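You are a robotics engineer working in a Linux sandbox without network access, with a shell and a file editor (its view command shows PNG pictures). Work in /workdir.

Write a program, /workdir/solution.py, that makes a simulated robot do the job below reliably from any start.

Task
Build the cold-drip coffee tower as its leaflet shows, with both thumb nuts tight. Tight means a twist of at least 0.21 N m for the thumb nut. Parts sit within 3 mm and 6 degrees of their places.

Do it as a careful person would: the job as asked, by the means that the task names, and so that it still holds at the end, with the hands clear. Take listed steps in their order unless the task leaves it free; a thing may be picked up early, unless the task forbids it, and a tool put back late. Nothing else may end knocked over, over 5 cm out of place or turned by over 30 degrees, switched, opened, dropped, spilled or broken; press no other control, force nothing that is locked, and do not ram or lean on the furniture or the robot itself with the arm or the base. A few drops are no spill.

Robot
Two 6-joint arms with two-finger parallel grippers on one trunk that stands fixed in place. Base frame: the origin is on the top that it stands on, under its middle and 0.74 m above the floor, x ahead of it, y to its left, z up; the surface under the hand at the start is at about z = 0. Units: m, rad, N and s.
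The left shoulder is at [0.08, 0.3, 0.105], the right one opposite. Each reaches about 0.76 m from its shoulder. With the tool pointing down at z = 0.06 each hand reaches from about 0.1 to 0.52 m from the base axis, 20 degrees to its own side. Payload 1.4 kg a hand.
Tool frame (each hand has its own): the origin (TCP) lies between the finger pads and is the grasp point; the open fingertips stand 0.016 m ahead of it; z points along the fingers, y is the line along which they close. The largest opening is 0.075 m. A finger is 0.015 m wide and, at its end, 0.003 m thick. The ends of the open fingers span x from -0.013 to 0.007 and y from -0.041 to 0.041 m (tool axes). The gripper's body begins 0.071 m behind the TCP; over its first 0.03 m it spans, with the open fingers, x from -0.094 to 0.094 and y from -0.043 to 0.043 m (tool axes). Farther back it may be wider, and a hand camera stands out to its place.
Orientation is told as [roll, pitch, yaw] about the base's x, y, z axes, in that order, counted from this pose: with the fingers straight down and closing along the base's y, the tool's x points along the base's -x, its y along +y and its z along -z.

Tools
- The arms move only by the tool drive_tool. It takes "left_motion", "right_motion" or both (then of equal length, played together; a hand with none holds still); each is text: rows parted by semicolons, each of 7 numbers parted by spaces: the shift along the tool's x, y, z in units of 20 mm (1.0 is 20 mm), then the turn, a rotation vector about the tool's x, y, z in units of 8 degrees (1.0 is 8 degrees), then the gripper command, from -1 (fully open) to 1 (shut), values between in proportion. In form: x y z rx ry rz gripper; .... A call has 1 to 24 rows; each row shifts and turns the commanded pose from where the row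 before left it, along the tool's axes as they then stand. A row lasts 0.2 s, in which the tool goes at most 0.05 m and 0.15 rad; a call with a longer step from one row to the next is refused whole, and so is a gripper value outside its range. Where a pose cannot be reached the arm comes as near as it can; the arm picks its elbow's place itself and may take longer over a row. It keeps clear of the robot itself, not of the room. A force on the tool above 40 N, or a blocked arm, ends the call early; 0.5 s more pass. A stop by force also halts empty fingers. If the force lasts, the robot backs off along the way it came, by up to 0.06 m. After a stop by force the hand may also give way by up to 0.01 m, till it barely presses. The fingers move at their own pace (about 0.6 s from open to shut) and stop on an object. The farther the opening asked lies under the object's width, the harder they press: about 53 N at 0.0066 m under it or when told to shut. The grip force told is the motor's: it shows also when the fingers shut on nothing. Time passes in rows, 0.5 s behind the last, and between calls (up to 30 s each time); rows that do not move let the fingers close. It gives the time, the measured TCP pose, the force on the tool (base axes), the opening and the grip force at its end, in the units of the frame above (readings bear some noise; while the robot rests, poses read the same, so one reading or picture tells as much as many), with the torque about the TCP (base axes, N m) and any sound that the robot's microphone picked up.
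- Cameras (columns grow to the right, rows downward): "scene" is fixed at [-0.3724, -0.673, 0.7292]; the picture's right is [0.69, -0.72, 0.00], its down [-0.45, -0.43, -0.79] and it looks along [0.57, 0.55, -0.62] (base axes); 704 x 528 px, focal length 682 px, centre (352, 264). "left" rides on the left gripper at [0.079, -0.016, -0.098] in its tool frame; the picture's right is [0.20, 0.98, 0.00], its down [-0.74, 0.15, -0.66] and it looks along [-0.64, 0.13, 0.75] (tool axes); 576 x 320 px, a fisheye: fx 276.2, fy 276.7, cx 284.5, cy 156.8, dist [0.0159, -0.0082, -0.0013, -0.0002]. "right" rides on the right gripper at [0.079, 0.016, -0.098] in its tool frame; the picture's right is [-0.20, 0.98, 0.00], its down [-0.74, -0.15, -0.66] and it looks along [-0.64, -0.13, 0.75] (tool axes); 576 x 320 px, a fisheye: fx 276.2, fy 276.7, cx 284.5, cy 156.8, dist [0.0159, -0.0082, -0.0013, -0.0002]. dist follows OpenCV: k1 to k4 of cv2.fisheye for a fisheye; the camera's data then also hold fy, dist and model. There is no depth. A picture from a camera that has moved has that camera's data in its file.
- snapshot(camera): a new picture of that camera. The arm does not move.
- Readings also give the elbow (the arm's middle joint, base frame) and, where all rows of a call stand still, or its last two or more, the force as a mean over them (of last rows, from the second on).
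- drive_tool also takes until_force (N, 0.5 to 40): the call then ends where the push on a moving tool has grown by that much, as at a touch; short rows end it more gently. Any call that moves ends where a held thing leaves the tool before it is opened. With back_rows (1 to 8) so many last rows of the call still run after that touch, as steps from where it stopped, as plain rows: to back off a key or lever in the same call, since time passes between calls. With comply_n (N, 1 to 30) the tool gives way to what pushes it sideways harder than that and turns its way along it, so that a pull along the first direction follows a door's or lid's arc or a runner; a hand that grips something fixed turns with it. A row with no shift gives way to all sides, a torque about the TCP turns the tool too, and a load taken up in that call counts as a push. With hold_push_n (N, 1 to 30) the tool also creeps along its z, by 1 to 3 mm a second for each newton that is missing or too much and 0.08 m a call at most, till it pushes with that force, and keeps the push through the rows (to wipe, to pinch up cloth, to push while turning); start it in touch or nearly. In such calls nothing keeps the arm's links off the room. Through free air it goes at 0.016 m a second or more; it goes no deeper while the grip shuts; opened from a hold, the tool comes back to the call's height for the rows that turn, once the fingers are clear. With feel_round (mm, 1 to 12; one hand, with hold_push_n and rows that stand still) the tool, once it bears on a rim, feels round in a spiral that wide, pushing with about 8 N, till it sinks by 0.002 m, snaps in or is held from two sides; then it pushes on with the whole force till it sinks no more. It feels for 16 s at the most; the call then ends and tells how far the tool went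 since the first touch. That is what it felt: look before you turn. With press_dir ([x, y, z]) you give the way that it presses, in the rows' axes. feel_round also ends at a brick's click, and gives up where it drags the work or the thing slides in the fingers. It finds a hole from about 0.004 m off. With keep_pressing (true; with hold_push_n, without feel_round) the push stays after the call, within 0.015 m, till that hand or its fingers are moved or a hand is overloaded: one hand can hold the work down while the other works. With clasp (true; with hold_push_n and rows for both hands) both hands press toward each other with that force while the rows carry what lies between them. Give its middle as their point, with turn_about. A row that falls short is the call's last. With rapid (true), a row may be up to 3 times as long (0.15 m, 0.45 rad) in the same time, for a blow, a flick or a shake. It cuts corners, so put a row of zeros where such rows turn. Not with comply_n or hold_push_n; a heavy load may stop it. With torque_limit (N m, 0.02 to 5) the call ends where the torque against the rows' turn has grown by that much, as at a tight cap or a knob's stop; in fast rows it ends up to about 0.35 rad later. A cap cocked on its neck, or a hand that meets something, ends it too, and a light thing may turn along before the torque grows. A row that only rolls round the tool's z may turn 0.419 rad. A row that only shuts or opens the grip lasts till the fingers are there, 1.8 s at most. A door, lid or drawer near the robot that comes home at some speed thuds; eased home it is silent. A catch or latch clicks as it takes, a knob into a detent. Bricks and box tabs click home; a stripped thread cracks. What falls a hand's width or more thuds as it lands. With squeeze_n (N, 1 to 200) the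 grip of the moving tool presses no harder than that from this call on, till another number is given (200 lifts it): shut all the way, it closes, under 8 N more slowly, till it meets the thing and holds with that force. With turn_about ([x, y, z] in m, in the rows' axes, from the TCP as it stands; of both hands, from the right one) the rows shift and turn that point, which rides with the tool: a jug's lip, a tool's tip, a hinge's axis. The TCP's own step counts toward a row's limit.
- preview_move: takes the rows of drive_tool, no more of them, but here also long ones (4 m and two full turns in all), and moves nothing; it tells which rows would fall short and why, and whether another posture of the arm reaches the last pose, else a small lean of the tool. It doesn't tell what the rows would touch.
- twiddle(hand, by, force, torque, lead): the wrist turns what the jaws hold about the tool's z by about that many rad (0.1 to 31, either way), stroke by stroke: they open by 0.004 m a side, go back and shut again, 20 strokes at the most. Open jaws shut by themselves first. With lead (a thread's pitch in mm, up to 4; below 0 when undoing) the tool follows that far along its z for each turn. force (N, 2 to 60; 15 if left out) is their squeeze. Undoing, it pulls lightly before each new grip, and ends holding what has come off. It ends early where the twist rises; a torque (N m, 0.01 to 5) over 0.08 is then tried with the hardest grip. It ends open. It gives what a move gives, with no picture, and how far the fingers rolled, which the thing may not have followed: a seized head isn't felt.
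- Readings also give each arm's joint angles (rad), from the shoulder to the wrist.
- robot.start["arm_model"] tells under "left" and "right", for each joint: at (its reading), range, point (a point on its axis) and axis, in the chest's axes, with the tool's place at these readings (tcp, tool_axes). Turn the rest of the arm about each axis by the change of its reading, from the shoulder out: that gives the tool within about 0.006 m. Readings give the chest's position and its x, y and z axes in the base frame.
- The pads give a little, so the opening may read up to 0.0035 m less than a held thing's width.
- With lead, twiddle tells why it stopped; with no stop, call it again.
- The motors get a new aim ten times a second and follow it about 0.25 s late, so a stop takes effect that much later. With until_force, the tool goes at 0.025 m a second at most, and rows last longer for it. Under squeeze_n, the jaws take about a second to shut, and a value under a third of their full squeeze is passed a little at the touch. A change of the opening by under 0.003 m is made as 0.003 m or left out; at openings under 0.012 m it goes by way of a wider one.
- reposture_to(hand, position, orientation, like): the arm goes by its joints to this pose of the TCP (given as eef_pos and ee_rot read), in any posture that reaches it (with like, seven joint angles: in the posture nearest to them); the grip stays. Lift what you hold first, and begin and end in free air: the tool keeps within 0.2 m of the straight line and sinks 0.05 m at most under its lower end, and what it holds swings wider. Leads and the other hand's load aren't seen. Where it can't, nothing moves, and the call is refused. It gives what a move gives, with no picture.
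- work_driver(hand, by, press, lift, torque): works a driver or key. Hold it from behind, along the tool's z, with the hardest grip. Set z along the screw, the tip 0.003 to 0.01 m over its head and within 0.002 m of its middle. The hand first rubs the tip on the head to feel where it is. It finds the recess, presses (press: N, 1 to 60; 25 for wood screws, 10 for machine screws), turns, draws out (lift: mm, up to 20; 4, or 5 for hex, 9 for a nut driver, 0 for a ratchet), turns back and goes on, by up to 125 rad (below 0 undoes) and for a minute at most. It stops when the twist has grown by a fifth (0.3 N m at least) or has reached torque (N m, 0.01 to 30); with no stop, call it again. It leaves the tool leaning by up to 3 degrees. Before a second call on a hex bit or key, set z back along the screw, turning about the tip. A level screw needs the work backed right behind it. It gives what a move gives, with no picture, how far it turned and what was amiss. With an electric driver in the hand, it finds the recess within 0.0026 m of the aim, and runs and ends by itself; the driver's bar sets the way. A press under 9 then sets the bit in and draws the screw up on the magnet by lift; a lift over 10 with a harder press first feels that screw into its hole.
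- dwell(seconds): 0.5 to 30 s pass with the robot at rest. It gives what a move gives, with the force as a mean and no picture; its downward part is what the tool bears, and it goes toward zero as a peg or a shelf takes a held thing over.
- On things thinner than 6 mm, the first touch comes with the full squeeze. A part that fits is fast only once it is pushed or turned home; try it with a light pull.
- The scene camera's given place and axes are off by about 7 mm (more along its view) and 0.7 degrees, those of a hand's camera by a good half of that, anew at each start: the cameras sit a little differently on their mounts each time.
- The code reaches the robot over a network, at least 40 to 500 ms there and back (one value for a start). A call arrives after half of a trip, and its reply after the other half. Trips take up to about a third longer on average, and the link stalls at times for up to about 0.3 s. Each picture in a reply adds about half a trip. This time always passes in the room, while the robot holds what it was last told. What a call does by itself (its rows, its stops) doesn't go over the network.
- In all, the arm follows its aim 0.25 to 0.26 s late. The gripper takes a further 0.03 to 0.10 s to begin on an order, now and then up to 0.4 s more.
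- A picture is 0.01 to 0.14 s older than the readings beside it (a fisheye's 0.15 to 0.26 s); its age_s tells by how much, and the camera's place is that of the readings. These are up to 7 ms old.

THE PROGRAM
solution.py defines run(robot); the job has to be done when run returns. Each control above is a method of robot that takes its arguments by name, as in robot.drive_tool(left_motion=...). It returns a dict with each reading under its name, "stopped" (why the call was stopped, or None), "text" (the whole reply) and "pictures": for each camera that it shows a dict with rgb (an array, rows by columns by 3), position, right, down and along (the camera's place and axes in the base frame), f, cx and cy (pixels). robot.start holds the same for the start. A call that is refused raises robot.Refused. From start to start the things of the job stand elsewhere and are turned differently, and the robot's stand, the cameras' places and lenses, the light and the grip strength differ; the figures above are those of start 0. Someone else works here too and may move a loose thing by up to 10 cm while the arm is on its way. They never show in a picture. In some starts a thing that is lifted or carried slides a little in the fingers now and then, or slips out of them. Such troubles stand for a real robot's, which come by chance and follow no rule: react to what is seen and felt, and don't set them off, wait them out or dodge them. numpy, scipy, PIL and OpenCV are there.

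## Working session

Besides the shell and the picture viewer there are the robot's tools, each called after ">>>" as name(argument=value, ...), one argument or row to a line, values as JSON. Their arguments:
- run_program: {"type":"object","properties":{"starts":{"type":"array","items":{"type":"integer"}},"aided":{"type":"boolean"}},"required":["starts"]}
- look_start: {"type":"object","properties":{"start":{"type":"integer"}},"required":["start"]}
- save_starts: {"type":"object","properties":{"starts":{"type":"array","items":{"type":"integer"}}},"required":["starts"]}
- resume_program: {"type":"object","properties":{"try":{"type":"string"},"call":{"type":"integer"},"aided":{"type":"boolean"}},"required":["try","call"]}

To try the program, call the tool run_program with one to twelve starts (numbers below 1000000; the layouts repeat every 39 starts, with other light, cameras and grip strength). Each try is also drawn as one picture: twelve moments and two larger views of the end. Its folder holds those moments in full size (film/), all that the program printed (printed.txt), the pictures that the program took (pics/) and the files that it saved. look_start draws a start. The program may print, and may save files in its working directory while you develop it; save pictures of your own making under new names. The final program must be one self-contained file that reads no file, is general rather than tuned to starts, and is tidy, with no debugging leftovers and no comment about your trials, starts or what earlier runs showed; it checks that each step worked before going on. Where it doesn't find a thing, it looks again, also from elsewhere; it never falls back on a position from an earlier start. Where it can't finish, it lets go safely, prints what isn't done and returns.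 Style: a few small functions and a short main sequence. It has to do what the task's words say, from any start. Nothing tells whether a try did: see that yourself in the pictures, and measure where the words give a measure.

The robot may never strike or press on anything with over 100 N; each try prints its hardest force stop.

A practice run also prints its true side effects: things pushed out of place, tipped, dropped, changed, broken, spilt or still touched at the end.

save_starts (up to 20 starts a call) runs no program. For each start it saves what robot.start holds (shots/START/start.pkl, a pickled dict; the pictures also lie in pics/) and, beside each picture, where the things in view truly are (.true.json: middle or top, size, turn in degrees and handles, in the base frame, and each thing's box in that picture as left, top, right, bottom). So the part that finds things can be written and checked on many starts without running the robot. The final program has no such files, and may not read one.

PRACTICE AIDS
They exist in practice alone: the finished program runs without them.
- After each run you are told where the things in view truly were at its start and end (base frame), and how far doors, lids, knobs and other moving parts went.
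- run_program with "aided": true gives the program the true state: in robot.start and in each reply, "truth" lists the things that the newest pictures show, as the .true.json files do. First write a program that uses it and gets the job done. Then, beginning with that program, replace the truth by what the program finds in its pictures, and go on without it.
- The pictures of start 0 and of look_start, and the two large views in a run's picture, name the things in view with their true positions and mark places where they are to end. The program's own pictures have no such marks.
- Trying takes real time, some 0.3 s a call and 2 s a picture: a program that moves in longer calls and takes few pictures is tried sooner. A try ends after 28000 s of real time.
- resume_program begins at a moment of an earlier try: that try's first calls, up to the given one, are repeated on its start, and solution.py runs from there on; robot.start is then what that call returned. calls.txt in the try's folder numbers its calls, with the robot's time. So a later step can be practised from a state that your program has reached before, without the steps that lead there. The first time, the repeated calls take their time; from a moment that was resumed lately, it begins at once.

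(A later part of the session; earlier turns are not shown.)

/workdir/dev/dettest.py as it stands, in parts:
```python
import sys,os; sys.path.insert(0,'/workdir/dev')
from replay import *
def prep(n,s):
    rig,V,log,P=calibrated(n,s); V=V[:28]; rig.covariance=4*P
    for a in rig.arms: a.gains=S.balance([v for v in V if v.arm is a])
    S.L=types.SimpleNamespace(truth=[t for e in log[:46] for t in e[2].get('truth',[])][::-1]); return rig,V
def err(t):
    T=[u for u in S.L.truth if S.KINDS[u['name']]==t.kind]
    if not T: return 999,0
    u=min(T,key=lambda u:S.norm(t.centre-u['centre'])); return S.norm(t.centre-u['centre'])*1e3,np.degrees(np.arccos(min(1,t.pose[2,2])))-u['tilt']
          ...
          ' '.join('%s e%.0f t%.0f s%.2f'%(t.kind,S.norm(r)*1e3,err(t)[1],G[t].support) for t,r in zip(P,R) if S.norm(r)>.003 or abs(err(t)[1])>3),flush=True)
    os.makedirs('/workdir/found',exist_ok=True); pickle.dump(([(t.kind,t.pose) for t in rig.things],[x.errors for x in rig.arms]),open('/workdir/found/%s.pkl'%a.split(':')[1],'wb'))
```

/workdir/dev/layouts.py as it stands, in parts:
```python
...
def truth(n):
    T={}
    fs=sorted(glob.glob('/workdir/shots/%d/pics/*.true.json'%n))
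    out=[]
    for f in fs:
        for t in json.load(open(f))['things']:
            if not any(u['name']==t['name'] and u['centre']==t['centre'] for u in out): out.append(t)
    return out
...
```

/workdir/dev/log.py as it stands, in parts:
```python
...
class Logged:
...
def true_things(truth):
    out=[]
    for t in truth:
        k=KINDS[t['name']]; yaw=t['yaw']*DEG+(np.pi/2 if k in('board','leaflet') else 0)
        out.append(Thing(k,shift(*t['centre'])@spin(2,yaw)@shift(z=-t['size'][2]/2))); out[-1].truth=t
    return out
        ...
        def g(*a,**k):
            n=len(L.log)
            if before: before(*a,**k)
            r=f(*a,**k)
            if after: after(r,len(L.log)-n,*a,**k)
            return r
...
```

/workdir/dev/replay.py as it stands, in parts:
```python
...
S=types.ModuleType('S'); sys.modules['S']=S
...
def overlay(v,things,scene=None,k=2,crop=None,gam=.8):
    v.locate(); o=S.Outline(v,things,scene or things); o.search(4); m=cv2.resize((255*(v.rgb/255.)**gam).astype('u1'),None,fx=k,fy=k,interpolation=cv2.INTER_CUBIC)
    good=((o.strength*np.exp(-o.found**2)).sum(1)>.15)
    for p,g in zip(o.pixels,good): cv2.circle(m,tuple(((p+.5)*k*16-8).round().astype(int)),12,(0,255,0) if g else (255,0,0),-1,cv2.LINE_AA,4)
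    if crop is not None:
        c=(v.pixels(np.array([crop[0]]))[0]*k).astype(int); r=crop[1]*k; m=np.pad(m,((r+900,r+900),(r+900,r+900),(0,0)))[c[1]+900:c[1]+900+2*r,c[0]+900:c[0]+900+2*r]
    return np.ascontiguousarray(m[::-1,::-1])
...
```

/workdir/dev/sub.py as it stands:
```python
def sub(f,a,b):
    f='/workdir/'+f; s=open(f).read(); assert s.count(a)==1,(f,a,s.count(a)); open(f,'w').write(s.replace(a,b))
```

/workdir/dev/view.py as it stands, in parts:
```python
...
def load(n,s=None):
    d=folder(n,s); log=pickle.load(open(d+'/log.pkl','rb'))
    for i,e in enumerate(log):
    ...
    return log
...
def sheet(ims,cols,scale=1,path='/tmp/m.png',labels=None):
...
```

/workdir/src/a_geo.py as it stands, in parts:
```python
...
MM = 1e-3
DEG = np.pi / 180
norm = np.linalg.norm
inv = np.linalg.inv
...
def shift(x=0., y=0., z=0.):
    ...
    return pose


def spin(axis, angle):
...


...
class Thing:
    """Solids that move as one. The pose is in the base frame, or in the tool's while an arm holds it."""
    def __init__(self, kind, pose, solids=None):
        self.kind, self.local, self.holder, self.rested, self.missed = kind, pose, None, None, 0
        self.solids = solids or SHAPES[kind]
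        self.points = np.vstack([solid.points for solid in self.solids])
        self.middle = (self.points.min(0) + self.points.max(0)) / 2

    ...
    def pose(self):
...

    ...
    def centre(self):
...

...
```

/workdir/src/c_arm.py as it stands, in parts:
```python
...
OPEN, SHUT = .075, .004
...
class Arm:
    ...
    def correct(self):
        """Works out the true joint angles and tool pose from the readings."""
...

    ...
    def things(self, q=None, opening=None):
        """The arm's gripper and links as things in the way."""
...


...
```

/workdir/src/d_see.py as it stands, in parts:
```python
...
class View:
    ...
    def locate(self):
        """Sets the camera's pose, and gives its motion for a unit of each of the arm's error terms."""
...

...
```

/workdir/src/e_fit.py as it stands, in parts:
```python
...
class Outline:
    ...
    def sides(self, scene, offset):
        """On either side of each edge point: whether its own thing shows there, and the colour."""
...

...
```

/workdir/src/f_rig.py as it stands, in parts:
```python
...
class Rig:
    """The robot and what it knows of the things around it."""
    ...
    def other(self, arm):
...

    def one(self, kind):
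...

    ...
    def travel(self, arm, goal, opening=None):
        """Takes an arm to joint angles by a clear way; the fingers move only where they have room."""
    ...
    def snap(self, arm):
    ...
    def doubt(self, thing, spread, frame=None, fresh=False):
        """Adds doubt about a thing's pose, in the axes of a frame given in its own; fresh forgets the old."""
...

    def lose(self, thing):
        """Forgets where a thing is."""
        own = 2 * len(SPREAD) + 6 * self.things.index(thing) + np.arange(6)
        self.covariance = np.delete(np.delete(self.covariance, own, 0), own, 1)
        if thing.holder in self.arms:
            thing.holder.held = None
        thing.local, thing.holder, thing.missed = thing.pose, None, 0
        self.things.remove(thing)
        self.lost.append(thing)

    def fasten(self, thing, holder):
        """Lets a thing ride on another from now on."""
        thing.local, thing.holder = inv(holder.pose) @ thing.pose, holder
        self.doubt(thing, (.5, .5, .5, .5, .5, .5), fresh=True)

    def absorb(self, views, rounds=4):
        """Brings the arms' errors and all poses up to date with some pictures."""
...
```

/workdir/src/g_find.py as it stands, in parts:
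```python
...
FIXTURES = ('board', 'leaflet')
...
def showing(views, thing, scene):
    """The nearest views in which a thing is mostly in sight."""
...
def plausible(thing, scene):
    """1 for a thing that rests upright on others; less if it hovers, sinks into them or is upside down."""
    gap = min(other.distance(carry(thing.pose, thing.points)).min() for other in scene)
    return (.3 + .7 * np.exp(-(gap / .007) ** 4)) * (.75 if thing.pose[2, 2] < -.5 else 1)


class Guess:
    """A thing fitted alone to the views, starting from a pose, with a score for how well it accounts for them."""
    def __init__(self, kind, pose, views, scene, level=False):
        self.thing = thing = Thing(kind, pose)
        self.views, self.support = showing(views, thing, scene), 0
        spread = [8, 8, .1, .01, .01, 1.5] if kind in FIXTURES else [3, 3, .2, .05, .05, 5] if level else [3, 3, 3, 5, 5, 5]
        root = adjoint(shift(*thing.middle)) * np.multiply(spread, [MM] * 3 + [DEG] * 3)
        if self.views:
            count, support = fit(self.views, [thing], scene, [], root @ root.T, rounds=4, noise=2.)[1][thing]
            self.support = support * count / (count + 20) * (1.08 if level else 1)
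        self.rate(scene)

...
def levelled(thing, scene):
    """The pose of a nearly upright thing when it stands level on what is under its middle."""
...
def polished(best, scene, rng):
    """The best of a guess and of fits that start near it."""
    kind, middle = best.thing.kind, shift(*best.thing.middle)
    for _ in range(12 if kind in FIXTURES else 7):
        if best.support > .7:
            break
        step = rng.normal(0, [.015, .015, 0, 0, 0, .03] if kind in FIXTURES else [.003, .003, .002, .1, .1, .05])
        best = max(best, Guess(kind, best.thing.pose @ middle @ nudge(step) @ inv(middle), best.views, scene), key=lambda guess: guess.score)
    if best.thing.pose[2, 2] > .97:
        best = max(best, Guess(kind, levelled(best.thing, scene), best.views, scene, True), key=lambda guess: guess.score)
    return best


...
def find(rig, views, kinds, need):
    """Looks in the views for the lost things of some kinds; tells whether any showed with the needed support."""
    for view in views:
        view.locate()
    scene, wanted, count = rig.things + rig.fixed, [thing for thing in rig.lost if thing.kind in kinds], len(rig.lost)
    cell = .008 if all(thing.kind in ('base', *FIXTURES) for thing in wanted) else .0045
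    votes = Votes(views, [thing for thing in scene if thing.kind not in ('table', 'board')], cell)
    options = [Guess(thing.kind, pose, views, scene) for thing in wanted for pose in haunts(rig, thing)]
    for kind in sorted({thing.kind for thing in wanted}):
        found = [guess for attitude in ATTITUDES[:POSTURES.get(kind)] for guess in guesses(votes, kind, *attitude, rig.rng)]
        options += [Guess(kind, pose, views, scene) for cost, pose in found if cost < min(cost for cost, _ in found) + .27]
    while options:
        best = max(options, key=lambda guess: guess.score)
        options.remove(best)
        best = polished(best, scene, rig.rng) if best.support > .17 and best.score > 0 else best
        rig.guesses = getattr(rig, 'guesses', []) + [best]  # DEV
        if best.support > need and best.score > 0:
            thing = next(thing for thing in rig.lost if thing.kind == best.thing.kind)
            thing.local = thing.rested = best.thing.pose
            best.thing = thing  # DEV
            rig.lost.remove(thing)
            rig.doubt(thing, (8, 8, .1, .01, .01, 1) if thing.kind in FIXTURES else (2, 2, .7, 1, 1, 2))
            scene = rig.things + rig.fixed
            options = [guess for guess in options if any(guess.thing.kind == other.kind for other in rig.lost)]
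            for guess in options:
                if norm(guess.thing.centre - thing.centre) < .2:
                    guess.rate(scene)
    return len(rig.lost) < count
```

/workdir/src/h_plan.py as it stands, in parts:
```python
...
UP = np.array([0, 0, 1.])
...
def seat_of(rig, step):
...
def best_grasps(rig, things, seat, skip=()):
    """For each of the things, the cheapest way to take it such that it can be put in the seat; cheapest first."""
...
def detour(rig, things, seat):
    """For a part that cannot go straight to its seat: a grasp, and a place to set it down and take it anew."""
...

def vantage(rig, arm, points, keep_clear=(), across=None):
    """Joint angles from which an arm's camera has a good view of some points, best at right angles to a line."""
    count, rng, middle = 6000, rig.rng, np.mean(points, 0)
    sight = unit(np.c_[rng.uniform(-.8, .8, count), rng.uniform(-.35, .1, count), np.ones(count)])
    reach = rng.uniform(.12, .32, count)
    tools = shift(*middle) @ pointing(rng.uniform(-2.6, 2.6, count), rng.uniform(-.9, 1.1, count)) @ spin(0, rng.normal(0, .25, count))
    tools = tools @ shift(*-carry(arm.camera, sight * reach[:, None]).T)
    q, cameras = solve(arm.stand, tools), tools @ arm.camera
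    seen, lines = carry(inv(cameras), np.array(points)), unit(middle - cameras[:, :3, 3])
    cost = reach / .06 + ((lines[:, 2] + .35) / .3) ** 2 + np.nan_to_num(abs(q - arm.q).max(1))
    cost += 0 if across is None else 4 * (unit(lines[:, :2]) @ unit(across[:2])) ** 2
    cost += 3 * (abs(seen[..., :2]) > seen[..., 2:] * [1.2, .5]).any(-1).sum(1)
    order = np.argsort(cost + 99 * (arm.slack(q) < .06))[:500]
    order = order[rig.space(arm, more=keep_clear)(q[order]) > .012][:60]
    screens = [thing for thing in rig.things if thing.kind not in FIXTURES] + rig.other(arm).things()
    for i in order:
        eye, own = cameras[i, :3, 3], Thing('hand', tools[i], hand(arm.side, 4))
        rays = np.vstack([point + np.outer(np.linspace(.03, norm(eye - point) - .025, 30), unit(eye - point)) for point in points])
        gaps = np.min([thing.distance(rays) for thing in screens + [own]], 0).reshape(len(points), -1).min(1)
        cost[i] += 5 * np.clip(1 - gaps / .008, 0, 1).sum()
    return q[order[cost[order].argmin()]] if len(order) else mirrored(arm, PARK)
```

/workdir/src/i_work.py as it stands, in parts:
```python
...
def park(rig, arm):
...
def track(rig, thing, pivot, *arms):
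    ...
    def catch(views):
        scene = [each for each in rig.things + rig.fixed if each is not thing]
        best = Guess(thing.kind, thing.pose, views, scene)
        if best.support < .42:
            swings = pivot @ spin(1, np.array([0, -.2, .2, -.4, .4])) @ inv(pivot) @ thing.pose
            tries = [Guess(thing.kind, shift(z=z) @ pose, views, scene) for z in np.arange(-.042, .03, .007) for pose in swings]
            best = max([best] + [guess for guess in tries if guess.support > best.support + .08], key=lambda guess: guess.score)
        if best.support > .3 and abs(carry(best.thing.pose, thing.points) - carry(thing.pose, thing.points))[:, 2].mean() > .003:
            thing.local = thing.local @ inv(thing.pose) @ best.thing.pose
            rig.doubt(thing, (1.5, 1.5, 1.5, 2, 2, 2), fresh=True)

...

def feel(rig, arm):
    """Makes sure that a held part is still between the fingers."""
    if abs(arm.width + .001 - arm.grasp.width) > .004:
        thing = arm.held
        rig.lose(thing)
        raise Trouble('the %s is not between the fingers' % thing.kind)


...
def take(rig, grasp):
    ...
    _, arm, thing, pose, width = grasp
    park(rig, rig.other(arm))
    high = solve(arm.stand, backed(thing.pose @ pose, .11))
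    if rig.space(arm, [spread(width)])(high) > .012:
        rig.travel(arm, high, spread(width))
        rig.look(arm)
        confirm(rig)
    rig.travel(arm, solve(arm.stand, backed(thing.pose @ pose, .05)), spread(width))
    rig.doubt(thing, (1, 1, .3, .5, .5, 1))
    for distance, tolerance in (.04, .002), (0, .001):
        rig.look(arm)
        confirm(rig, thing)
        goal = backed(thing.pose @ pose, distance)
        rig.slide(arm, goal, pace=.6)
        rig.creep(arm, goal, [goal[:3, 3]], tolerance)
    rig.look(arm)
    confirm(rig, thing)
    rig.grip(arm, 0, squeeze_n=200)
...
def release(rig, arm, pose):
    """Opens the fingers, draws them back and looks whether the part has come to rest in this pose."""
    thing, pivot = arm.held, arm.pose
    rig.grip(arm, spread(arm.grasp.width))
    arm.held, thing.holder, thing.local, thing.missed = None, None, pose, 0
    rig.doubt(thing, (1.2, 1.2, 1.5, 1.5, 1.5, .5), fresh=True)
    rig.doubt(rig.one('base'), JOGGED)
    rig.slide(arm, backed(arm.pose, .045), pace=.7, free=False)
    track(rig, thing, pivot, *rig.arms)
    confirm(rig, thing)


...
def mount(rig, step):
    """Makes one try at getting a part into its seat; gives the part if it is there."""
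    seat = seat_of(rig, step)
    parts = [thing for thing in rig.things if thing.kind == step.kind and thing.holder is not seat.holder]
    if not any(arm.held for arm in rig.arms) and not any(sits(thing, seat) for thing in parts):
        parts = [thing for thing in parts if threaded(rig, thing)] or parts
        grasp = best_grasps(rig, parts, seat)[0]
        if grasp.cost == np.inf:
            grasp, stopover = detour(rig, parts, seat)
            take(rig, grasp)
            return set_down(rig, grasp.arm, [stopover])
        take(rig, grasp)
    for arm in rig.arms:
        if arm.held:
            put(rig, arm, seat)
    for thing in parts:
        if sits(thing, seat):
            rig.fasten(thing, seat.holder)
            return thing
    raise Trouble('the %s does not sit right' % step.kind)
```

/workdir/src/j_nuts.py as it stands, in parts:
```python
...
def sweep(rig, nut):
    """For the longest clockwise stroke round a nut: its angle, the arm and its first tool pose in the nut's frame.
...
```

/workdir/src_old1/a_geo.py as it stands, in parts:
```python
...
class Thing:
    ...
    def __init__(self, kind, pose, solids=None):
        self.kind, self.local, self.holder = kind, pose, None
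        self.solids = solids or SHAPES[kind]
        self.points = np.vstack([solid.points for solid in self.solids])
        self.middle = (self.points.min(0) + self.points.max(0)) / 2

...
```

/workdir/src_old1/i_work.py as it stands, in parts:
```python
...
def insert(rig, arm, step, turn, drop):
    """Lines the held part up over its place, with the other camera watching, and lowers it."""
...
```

```bash
cd /workdir; cat > /tmp/ed.py <<'E'
import sys; sys.path.insert(0,'/workdir/dev')
from sub import sub
sub('src/g_find.py',"(gap / .007) ** 4","(gap / .0045) ** 4")
sub('src/g_find.py',"""    if best.thing.pose[2, 2] > .97:
        best = max(best, Guess(kind, levelled(best.thing, scene), best.views, scene, True), key=lambda guess: guess.score)
""","""    if abs(best.thing.pose[2, 2]) > .85:
        best = max(best, Guess(kind, levelled(best.thing, scene), best.views, scene, True), key=lambda guess: guess.score)
""")
sub('src/g_find.py',"(1.08 if level else 1)","(1.12 if level else 1)")
sub('src/g_find.py',"            rig.doubt(thing, (8, 8, .1, .01, .01, 1) if thing.kind in FIXTURES else (2, 2, .7, 1, 1, 2))\n","            rig.doubt(thing, (8, 8, .1, .01, .01, 1)) if thing.kind in FIXTURES else rig.loosen(thing, 1.5)\n")
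sub('src/f_rig.py',"    def lose(self","""    def loosen(self, thing, amount, fresh=False):
        \"\"\"Adds doubt in every direction, such that a thing's surface may be off by about so many mm.\"\"\"
        angle = amount * MM / norm(thing.points - thing.middle, axis=1).mean() / DEG
        self.doubt(thing, [amount] * 3 + [angle] * 3, shift(*thing.middle), fresh)

    def lose(self""")
sub('src/i_work.py',"    rig.doubt(thing, (1, 1, .3, .5, .5, 1))\n","    rig.loosen(thing, 1)\n")
sub('src/i_work.py',"rig.doubt(thing, (1.5, 1.5, 1.5, 2, 2, 2), fresh=True)","rig.loosen(thing, 1.5, fresh=True)")
sub('src/i_work.py',"rig.doubt(thing, (1.2, 1.2, 1.5, 1.5, 1.5, .5), fresh=True)","rig.loosen(thing, 1.2, fresh=True)")
sub('src/f_rig.py',"self.doubt(thing, (.5, .5, .5, .5, .5, .5), fresh=True)","self.loosen(thing, .5, fresh=True)")
E
python3 /tmp/ed.py; cat > /tmp/n.py <<'E'
import sys; sys.path.insert(0,'/workdir/dev')
from dettest import *
ims=[]
for a in sys.argv[1:]:
    rig,V=prep(*map(int,a.split(':'))); T,E=pickle.load(open('/workdir/found/%s.pkl'%a.split(':')[1],'rb'))
    for x,e in zip(rig.arms,E): x.errors=e; x.correct()
    for k,p in T:
        if k!='nut': rig.doubt(S.Thing(k,p),[.3]*6)
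    rig.lost=[S.Thing('nut',S.shift()) for _ in (0,1)]; S.find(rig,V,['nut'],.48); e0=[err(g.thing)[1] for g in rig.guesses]; rig.absorb(V,4)
    print(a,[('%.2f'%g.support,'%.0f'%np.degrees(np.arccos(g.thing.pose[2,2])),'%.0f'%e,'e%d t%d'%err(g.thing)) for g,e in zip(rig.guesses,e0)])
    for t in rig.things[-2:]:
        if t.pose[2,2]<.99: ims+=[overlay(v,[t],rig.things,k=4,crop=(t.centre,25)) for v in S.showing(V,t,rig.things[:-2])[:4]]
sheet(ims,8)
E
export OMP_NUM_THREADS=1 OPENBLAS_NUM_THREADS=1; python3 /tmp/n.py 8:9 14:20 14:24 14:34
```

```text
8:9 [('0.76', '3', '0', 'e6 t3'), ('0.56', '8', '-54', 'e11 t-45')]
14:20 [('0.80', '3', '0', 'e4 t2'), ('0.45', '8', '-45', 'e2 t-45'), ('0.45', '11', '-42', 'e1 t-42'), ('0.47', '11', '-42', 'e1 t-41'), ('0.47', '88', '35', 'e6 t34'), ('0.55', '51', '-9', 'e3 t-1')]
14:24 [('0.83', '4', '0', 'e11 t4'), ('0.85', '0', '0', 'e17 t0')]
14:34 [('0.85', '3', '0', 'e9 t2'), ('0.58', '108', '47', 'e10 t51')]
```

View /tmp/m.png

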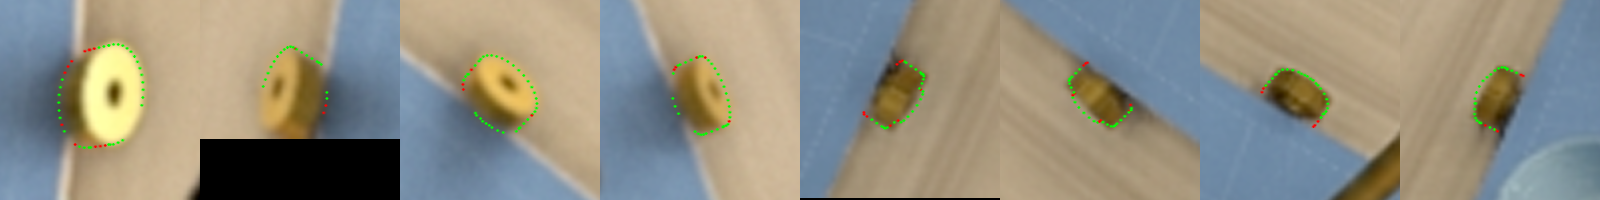

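```bash
cd /workdir; cat > /tmp/ed.py <<'E'
import sys; sys.path.insert(0,'/workdir/dev')
from sub import sub
sub('src/g_find.py',"""    for _ in range(12 if kind in FIXTURES else 7):
        if best.support > .7:
            break
        step = rng.normal(0, [.015, .015, 0, 0, 0, .03] if kind in FIXTURES else [.003, .003, .002, .1, .1, .05])
""","""    tries, lean = {'board': (12, 0), 'leaflet': (12, 0), 'nut': (36, .6)}.get(kind, (7, .12))
    for _ in range(tries):
        if best.support > .72:
            break
        step = rng.normal(0, [.002, .002, .002, lean, lean, .05] if lean else [.015, .015, 0, 0, 0, .03])
""")
sub('src/g_find.py',"thing.local = thing.rested = best.thing.pose\n","thing.local = thing.rested = best.thing.pose\n            thing.unclear = best.support < (.72 if thing.kind == 'nut' else .52)\n")
sub('src/a_geo.py',"self.holder, self.rested, self.missed = kind, pose, None, None, 0\n","self.holder = kind, pose, None\n        self.rested, self.missed, self.unclear = None, 0, False\n")
sub('src/i_work.py',"def feel(rig, arm):",'''def inspect(rig, thing):
    """Settles the pose of a part that was not seen clearly, with close pictures from several sides."""
    arm, views = rig.arms[int(thing.centre[1] < 0)], []
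    park(rig, rig.other(arm))
    for heading in np.arange(4) * np.pi / 4:
        rig.travel(arm, vantage(rig, arm, [thing.centre], across=spin(2, heading)[:3, 0], slope=.7), SHUT)
        views.append(rig.snap(arm))
        rig.absorb(views[-1:])
    for view in views:
        view.locate()
    scene = [each for each in rig.things + rig.fixed if each is not thing]
    thing.local, thing.unclear = polished(Guess(thing.kind, thing.pose, views, scene), scene, rig.rng).thing.pose, False
    rig.loosen(thing, 1, fresh=True)


def feel(rig, arm):''')
sub('src/i_work.py',"""        grasp = best_grasps(rig, parts, seat)[0]
""","""        for thing in parts:
            if thing.unclear:
                inspect(rig, thing)
        grasp = best_grasps(rig, parts, seat)[0]
""")
sub('src/h_plan.py',"keep_clear=(), across=None):","keep_clear=(), across=UP, slope=.35):")
sub('src/h_plan.py',"(lines[:, 2] + .35) / .3","(lines[:, 2] + slope) / .3")
sub('src/h_plan.py',"cost += 0 if across is None else 4 *","cost += 4 *")
E
python3 /tmp/ed.py; export OMP_NUM_THREADS=1 OPENBLAS_NUM_THREADS=1; python3 /tmp/n.py 8:9 14:20 & python3 /tmp/n.py 14:24 14:34; wait
```

```text
14:24 [('0.83', '4', '0', 'e11 t4'), ('0.85', '0', '0', 'e17 t0')]
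14:34 [('0.85', '3', '0', 'e9 t2'), ('0.58', '116', '56', 'e10 t59')]
8:9 [('0.76', '4', '0', 'e6 t3'), ('0.61', '54', '2', 'e10 t0')]
14:20 [('0.80', '3', '0', 'e4 t2'), ('0.52', '123', '64', 'e5 t69')]
```

```bash
cd /workdir; cat > /tmp/ed.py <<'E'
import sys; sys.path.insert(0,'/workdir/dev')
from sub import sub
sub('src/g_find.py',"(.75 if thing.pose[2, 2] < -.5 else 1)","(.7 if thing.pose[2, 2] < -.2 else 1)")
sub('src/g_find.py',"""    if abs(best.thing.pose[2, 2]) > .85:
""","""    if best.thing.pose[2, 2] < -.2:
        flipped = best.thing.pose @ middle @ shift(z=.002 * (kind == 'nut')) @ spin(0, np.pi) @ inv(middle) @ shift(z=-.002 * (kind == 'nut'))
        best = max(best, Guess(kind, flipped, best.views, scene), key=lambda guess: guess.score)
    if best.thing.pose[2, 2] > .85:
""")
sub('src/f_rig.py',"""        self.doubt(thing, [amount] * 3 + [angle] * 3, shift(*thing.middle), fresh)""","""        level = thing.pose[2, 2] > np.cos(DEG) and not fresh
        self.doubt(thing, np.array([amount] * 3 + [angle] * 3) * [1, 1, 1 - level / 2, 1 - .9 * level, 1 - .9 * level, 1], shift(*thing.middle), fresh)""")
E
python3 /tmp/ed.py; export OMP_NUM_THREADS=1 OPENBLAS_NUM_THREADS=1; python3 /tmp/n.py 8:9 14:20 & python3 /tmp/n.py 14:24 14:34; wait
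cat > dev/plantest.py <<'E'
import sys; sys.path.insert(0,'/workdir/dev')
from layouts import *
def setup(n):
    st=pickle.load(open('/workdir/shots/%d/start.pkl'%n,'rb')); rig=S.Rig(types.SimpleNamespace(start=st))
    try:
        T,E=pickle.load(open('/workdir/found/%d.pkl'%n,'rb'))
        for x,e in zip(rig.arms,E): x.errors=e; x.correct()
        for k,p in T: t=S.Thing(k,p); t.rested=p; rig.doubt(t,[1]*6)
    except FileNotFoundError:
        for t in S.true_things(truth(n)):
            if t.kind=='board': t.local[2,3]=0
            if t.truth['tilt']>1 and t.kind!='board': t.local[2,3]=max(t.local[2,3],.01)
            t.rested=t.pose; rig.doubt(t,[1]*6)
        for a in rig.arms: a.errors[S.STAND][4]=-.016; a.correct()
    return rig
def tag(g): return '%s%.1f t%d%s'%(g.arm.name[0].upper(),g.cost,round(np.degrees(np.arctan2(np.hypot(*g.pose[:2,2])*np.sign(-g.pose[2,0]),-g.pose[2,2]))),' ring' if g.width<.017 else '')
if __name__=='__main__':
  for n in map(int,sys.argv[1:]):
    rig=setup(n); base=rig.one('base'); out=[]; t0=time.time()
    for step in S.STEPS:
        seat=S.seat_of(rig,step); txt=step.kind[:2]+' '
        for k in range(3):
            loose=[t for t in rig.things if t.kind==step.kind and not t.holder]; g=S.best_grasps(rig,loose,seat)[0]; t=g.thing
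            if g.cost<np.inf: txt+=tag(g); break
            try: g,spot=S.detour(rig,loose,seat); txt+='RELAY(%s %.0f) '%(tag(g),np.degrees(np.arccos(spot.pose[2,2]))); g.thing.local=spot.pose
            except S.Trouble: txt+='XXXX'; break
        t.holder=base; t.local=seat.local
        if step.kind=='nut': a,arm,T=S.sweep(rig,t); txt+=' sw%s%d t%d'%(arm.name[0],np.degrees(a),np.degrees(np.arccos(-T[2,2]))); t.local=S.shift(z=-.008)@t.local
        out.append(txt)
    print(n,'%.0fs'%(time.time()-t0),'|'.join(out),flush=True)
E
(timeout 400 python3 dev/plantest.py 1 3 4 5 6 9 > /tmp/p1.txt 2>&1 & timeout 400 python3 dev/plantest.py 16 20 22 23 24 34 > /tmp/p2.txt 2>&1; wait); cat /tmp/p1.txt /tmp/p2.txt | cut -c1-330
```

```text
14:24 [('0.83', '0', '0', 'e11 t0'), ('0.85', '0', '0', 'e17 t0')]
14:34 [('0.85', '0', '0', 'e9 t0'), ('0.65', '56', '-2', 'e10 t0')]
8:9 [('0.76', '0', '0', 'e6 t0'), ('0.61', '54', '2', 'e10 t0')]
14:20 [('0.80', '0', '0', 'e4 t0'), ('0.46', '56', '3', 'e3 t3'), ('0.57', '54', '2', 'e3 t0')]
1 23s ca L1.0 t-20|tu R2.6 t65|tu R2.6 t65|sh L5.1 t35 ring|gr RELAY(L0.3 t0 0) L1.2 t25|st L2.1 t35|tu L2.2 t45|tu R2.6 t60|sh L3.4 t35|nu L3.9 t45 swr105 t75|nu RELAY(R1.9 t0 0) R3.4 t50 swr85 t75|fl L1.2 t45|li RELAY(R1.1 t0 0) L4.2 t50
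3 9s ca L1.7 t-5|tu L1.9 t-55|tu L2.6 t65|sh L3.6 t30 ring|gr L1.3 t30|st L2.0 t30|tu L2.2 t45|tu L2.2 t45|sh L4.5 t40 ring|nu L3.0 t35 swr120 t75|nu L3.2 t40 swl82 t50|fl L1.0 t40|li L3.3 t50
4 14s ca R1.4 t-30|tu R2.2 t-55|tu R2.9 t-50|sh R4.2 t35 ring|gr R1.2 t25|st L3.7 t60|tu R2.2 t40|tu R2.3 t45|sh R4.3 t35 ring|nu R2.8 t35 swr111 t59|nu R3.1 t40 swr72 t40|fl RELAY(R4.1 t120 90) R1.4 t65|li R3.2 t45
5 11s ca R0.9 t-40|tu L2.6 t70|tu L2.6 t65|sh R4.3 t35 ring|gr L1.2 t25|st R2.0 t30|tu L2.2 t45|tu R2.2 t45|sh L1.4 t40|nu R3.1 t40 swl106 t54|nu R3.2 t40 swr86 t54|fl R1.0 t40|li R3.3 t50
6 9s ca L0.9 t-40|tu L2.6 t65|tu L2.6 t65|sh L4.2 t35 ring|gr L1.2 t25|st L2.0 t25|tu L2.2 t45|tu L2.2 t45|sh L0.8 t35|nu L3.2 t40 swr105 t75|nu L3.2 t35 swl96 t54|fl R1.3 t60|li L3.2 t45
9 41s ca L1.7 t-5|tu L1.8 t-55|tu L2.6 t65|sh L4.5 t40 ring|gr L1.3 t30|st L2.0 t30|tu L1.8 t-55|tu L2.2 t45|sh L4.9 t35 ring|nu L3.0 t35 swr115 t70|nu XXXX swl82 t50|fl R1.2 t55|li L3.3 t50
16 14s ca L1.7 t-5|tu R2.6 t65|tu L2.6 t65|sh RELAY(L4.8 t30 0) R4.1 t35 ring|gr L1.9 t50|st L2.1 t35|tu R1.9 t-55|tu L2.2 t45|sh RELAY(L2.0 t0 0) R3.6 t40|nu R2.9 t35 swr87 t45|nu L3.2 t45 swl81 t65|fl R1.0 t40|li R3.2 t75
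20 47s ca L0.9 t-40|tu R2.6 t70|tu R1.8 t-55|sh L4.4 t35 ring|gr L1.2 t25|st L2.0 t30|tu L2.2 t45|tu R1.8 t-55|sh L3.6 t40|nu R3.6 t50 swl72 t45|nu XXXX swr116 t65|fl L1.0 t40|li L3.3 t50
22 9s ca L1.2 t-25|tu R2.7 t65|tu L2.6 t65|sh L4.2 t35 ring|gr L1.2 t25|st L2.0 t25|tu R2.1 t-60|tu R2.0 t-50|sh L2.0 t35|nu R3.0 t40 swr72 t40|nu R2.8 t35 swr97 t45|fl R1.0 t35|li R3.2 t45
23 9s ca R1.0 t-35|tu L2.7 t65|tu L2.6 t65|sh R4.3 t35 ring|gr L1.7 t75|st L2.1 t35|tu R2.2 t45|tu R2.0 t35|sh L3.8 t40|nu R3.2 t45 swr67 t50|nu R3.0 t35 swl116 t65|fl R1.0 t40|li R3.3 t50
24 19s ca R1.0 t-35|tu R2.4 t-55|tu R3.2 t65|sh R4.6 t40 ring|gr R1.2 t25|st R2.0 t30|tu R2.2 t40|tu R3.3 t50|sh R3.8 t40|nu R3.2 t35 swr111 t65|nu RELAY(R2.7 t-15 0) R3.2 t45 swr56 t65|fl R1.2 t50|li R3.3 t50
34 13s ca L1.7 t-5|tu L2.6 t65|tu R2.0 t-60|sh L3.6 t35 ring|gr L1.2 t25|st L2.0 t25|tu L2.2 t45|tu L2.2 t45|sh L4.2 t35 ring|nu L3.1 t40 swl87 t50|nu L3.6 t85 swr116 t65|fl R1.2 t50|li L3.3 t50
```

```bash
cd /workdir; ls; wc -l src/* dev/*.py; cat mk.sh
```

```text
dev
found
mk.sh
pics
runs
shots
solution.py
src
src_old1
start0
   253 src/a_geo.py
    51 src/b_shapes.py
   211 src/c_arm.py
   168 src/d_see.py
   117 src/e_fit.py
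   198 src/f_rig.py
   206 src/g_find.py
   181 src/h_plan.py
   226 src/i_work.py
    75 src/j_nuts.py
    80 src/y_job.py
    67 dev/ba.py
    57 dev/cal0.py
    30 dev/carve.py
    24 dev/dettest.py
    54 dev/dims.py
    16 dev/e1.py
    23 dev/e2.py
    20 dev/e3.py
     2 dev/e4.py
    28 dev/errmodel.py
    37 dev/fake.py
    31 dev/kin.py
    24 dev/layouts.py
    30 dev/leadfit.py
    17 dev/leads.py
    86 dev/log.py
    60 dev/mot0.py
    30 dev/plantest.py
    77 dev/replay.py
     9 dev/show.py
     2 dev/sub.py
    47 dev/survey_opt.py
    17 dev/tints.py
    22 dev/view.py
    36 dev/x1.py
    25 dev/x2.py
     5 dev/x3.py
    37 dev/x4.py
     2 dev/x5.py
  2681 total
#!/bin/sh
# mk.sh [experiment] : builds solution.py
cd /workdir
if [ -n "$1" ]; then cat src/[a-y]_*.py dev/log.py dev/$1.py > solution.py; else cat src/[a-z]_*.py > solution.py; fi
```

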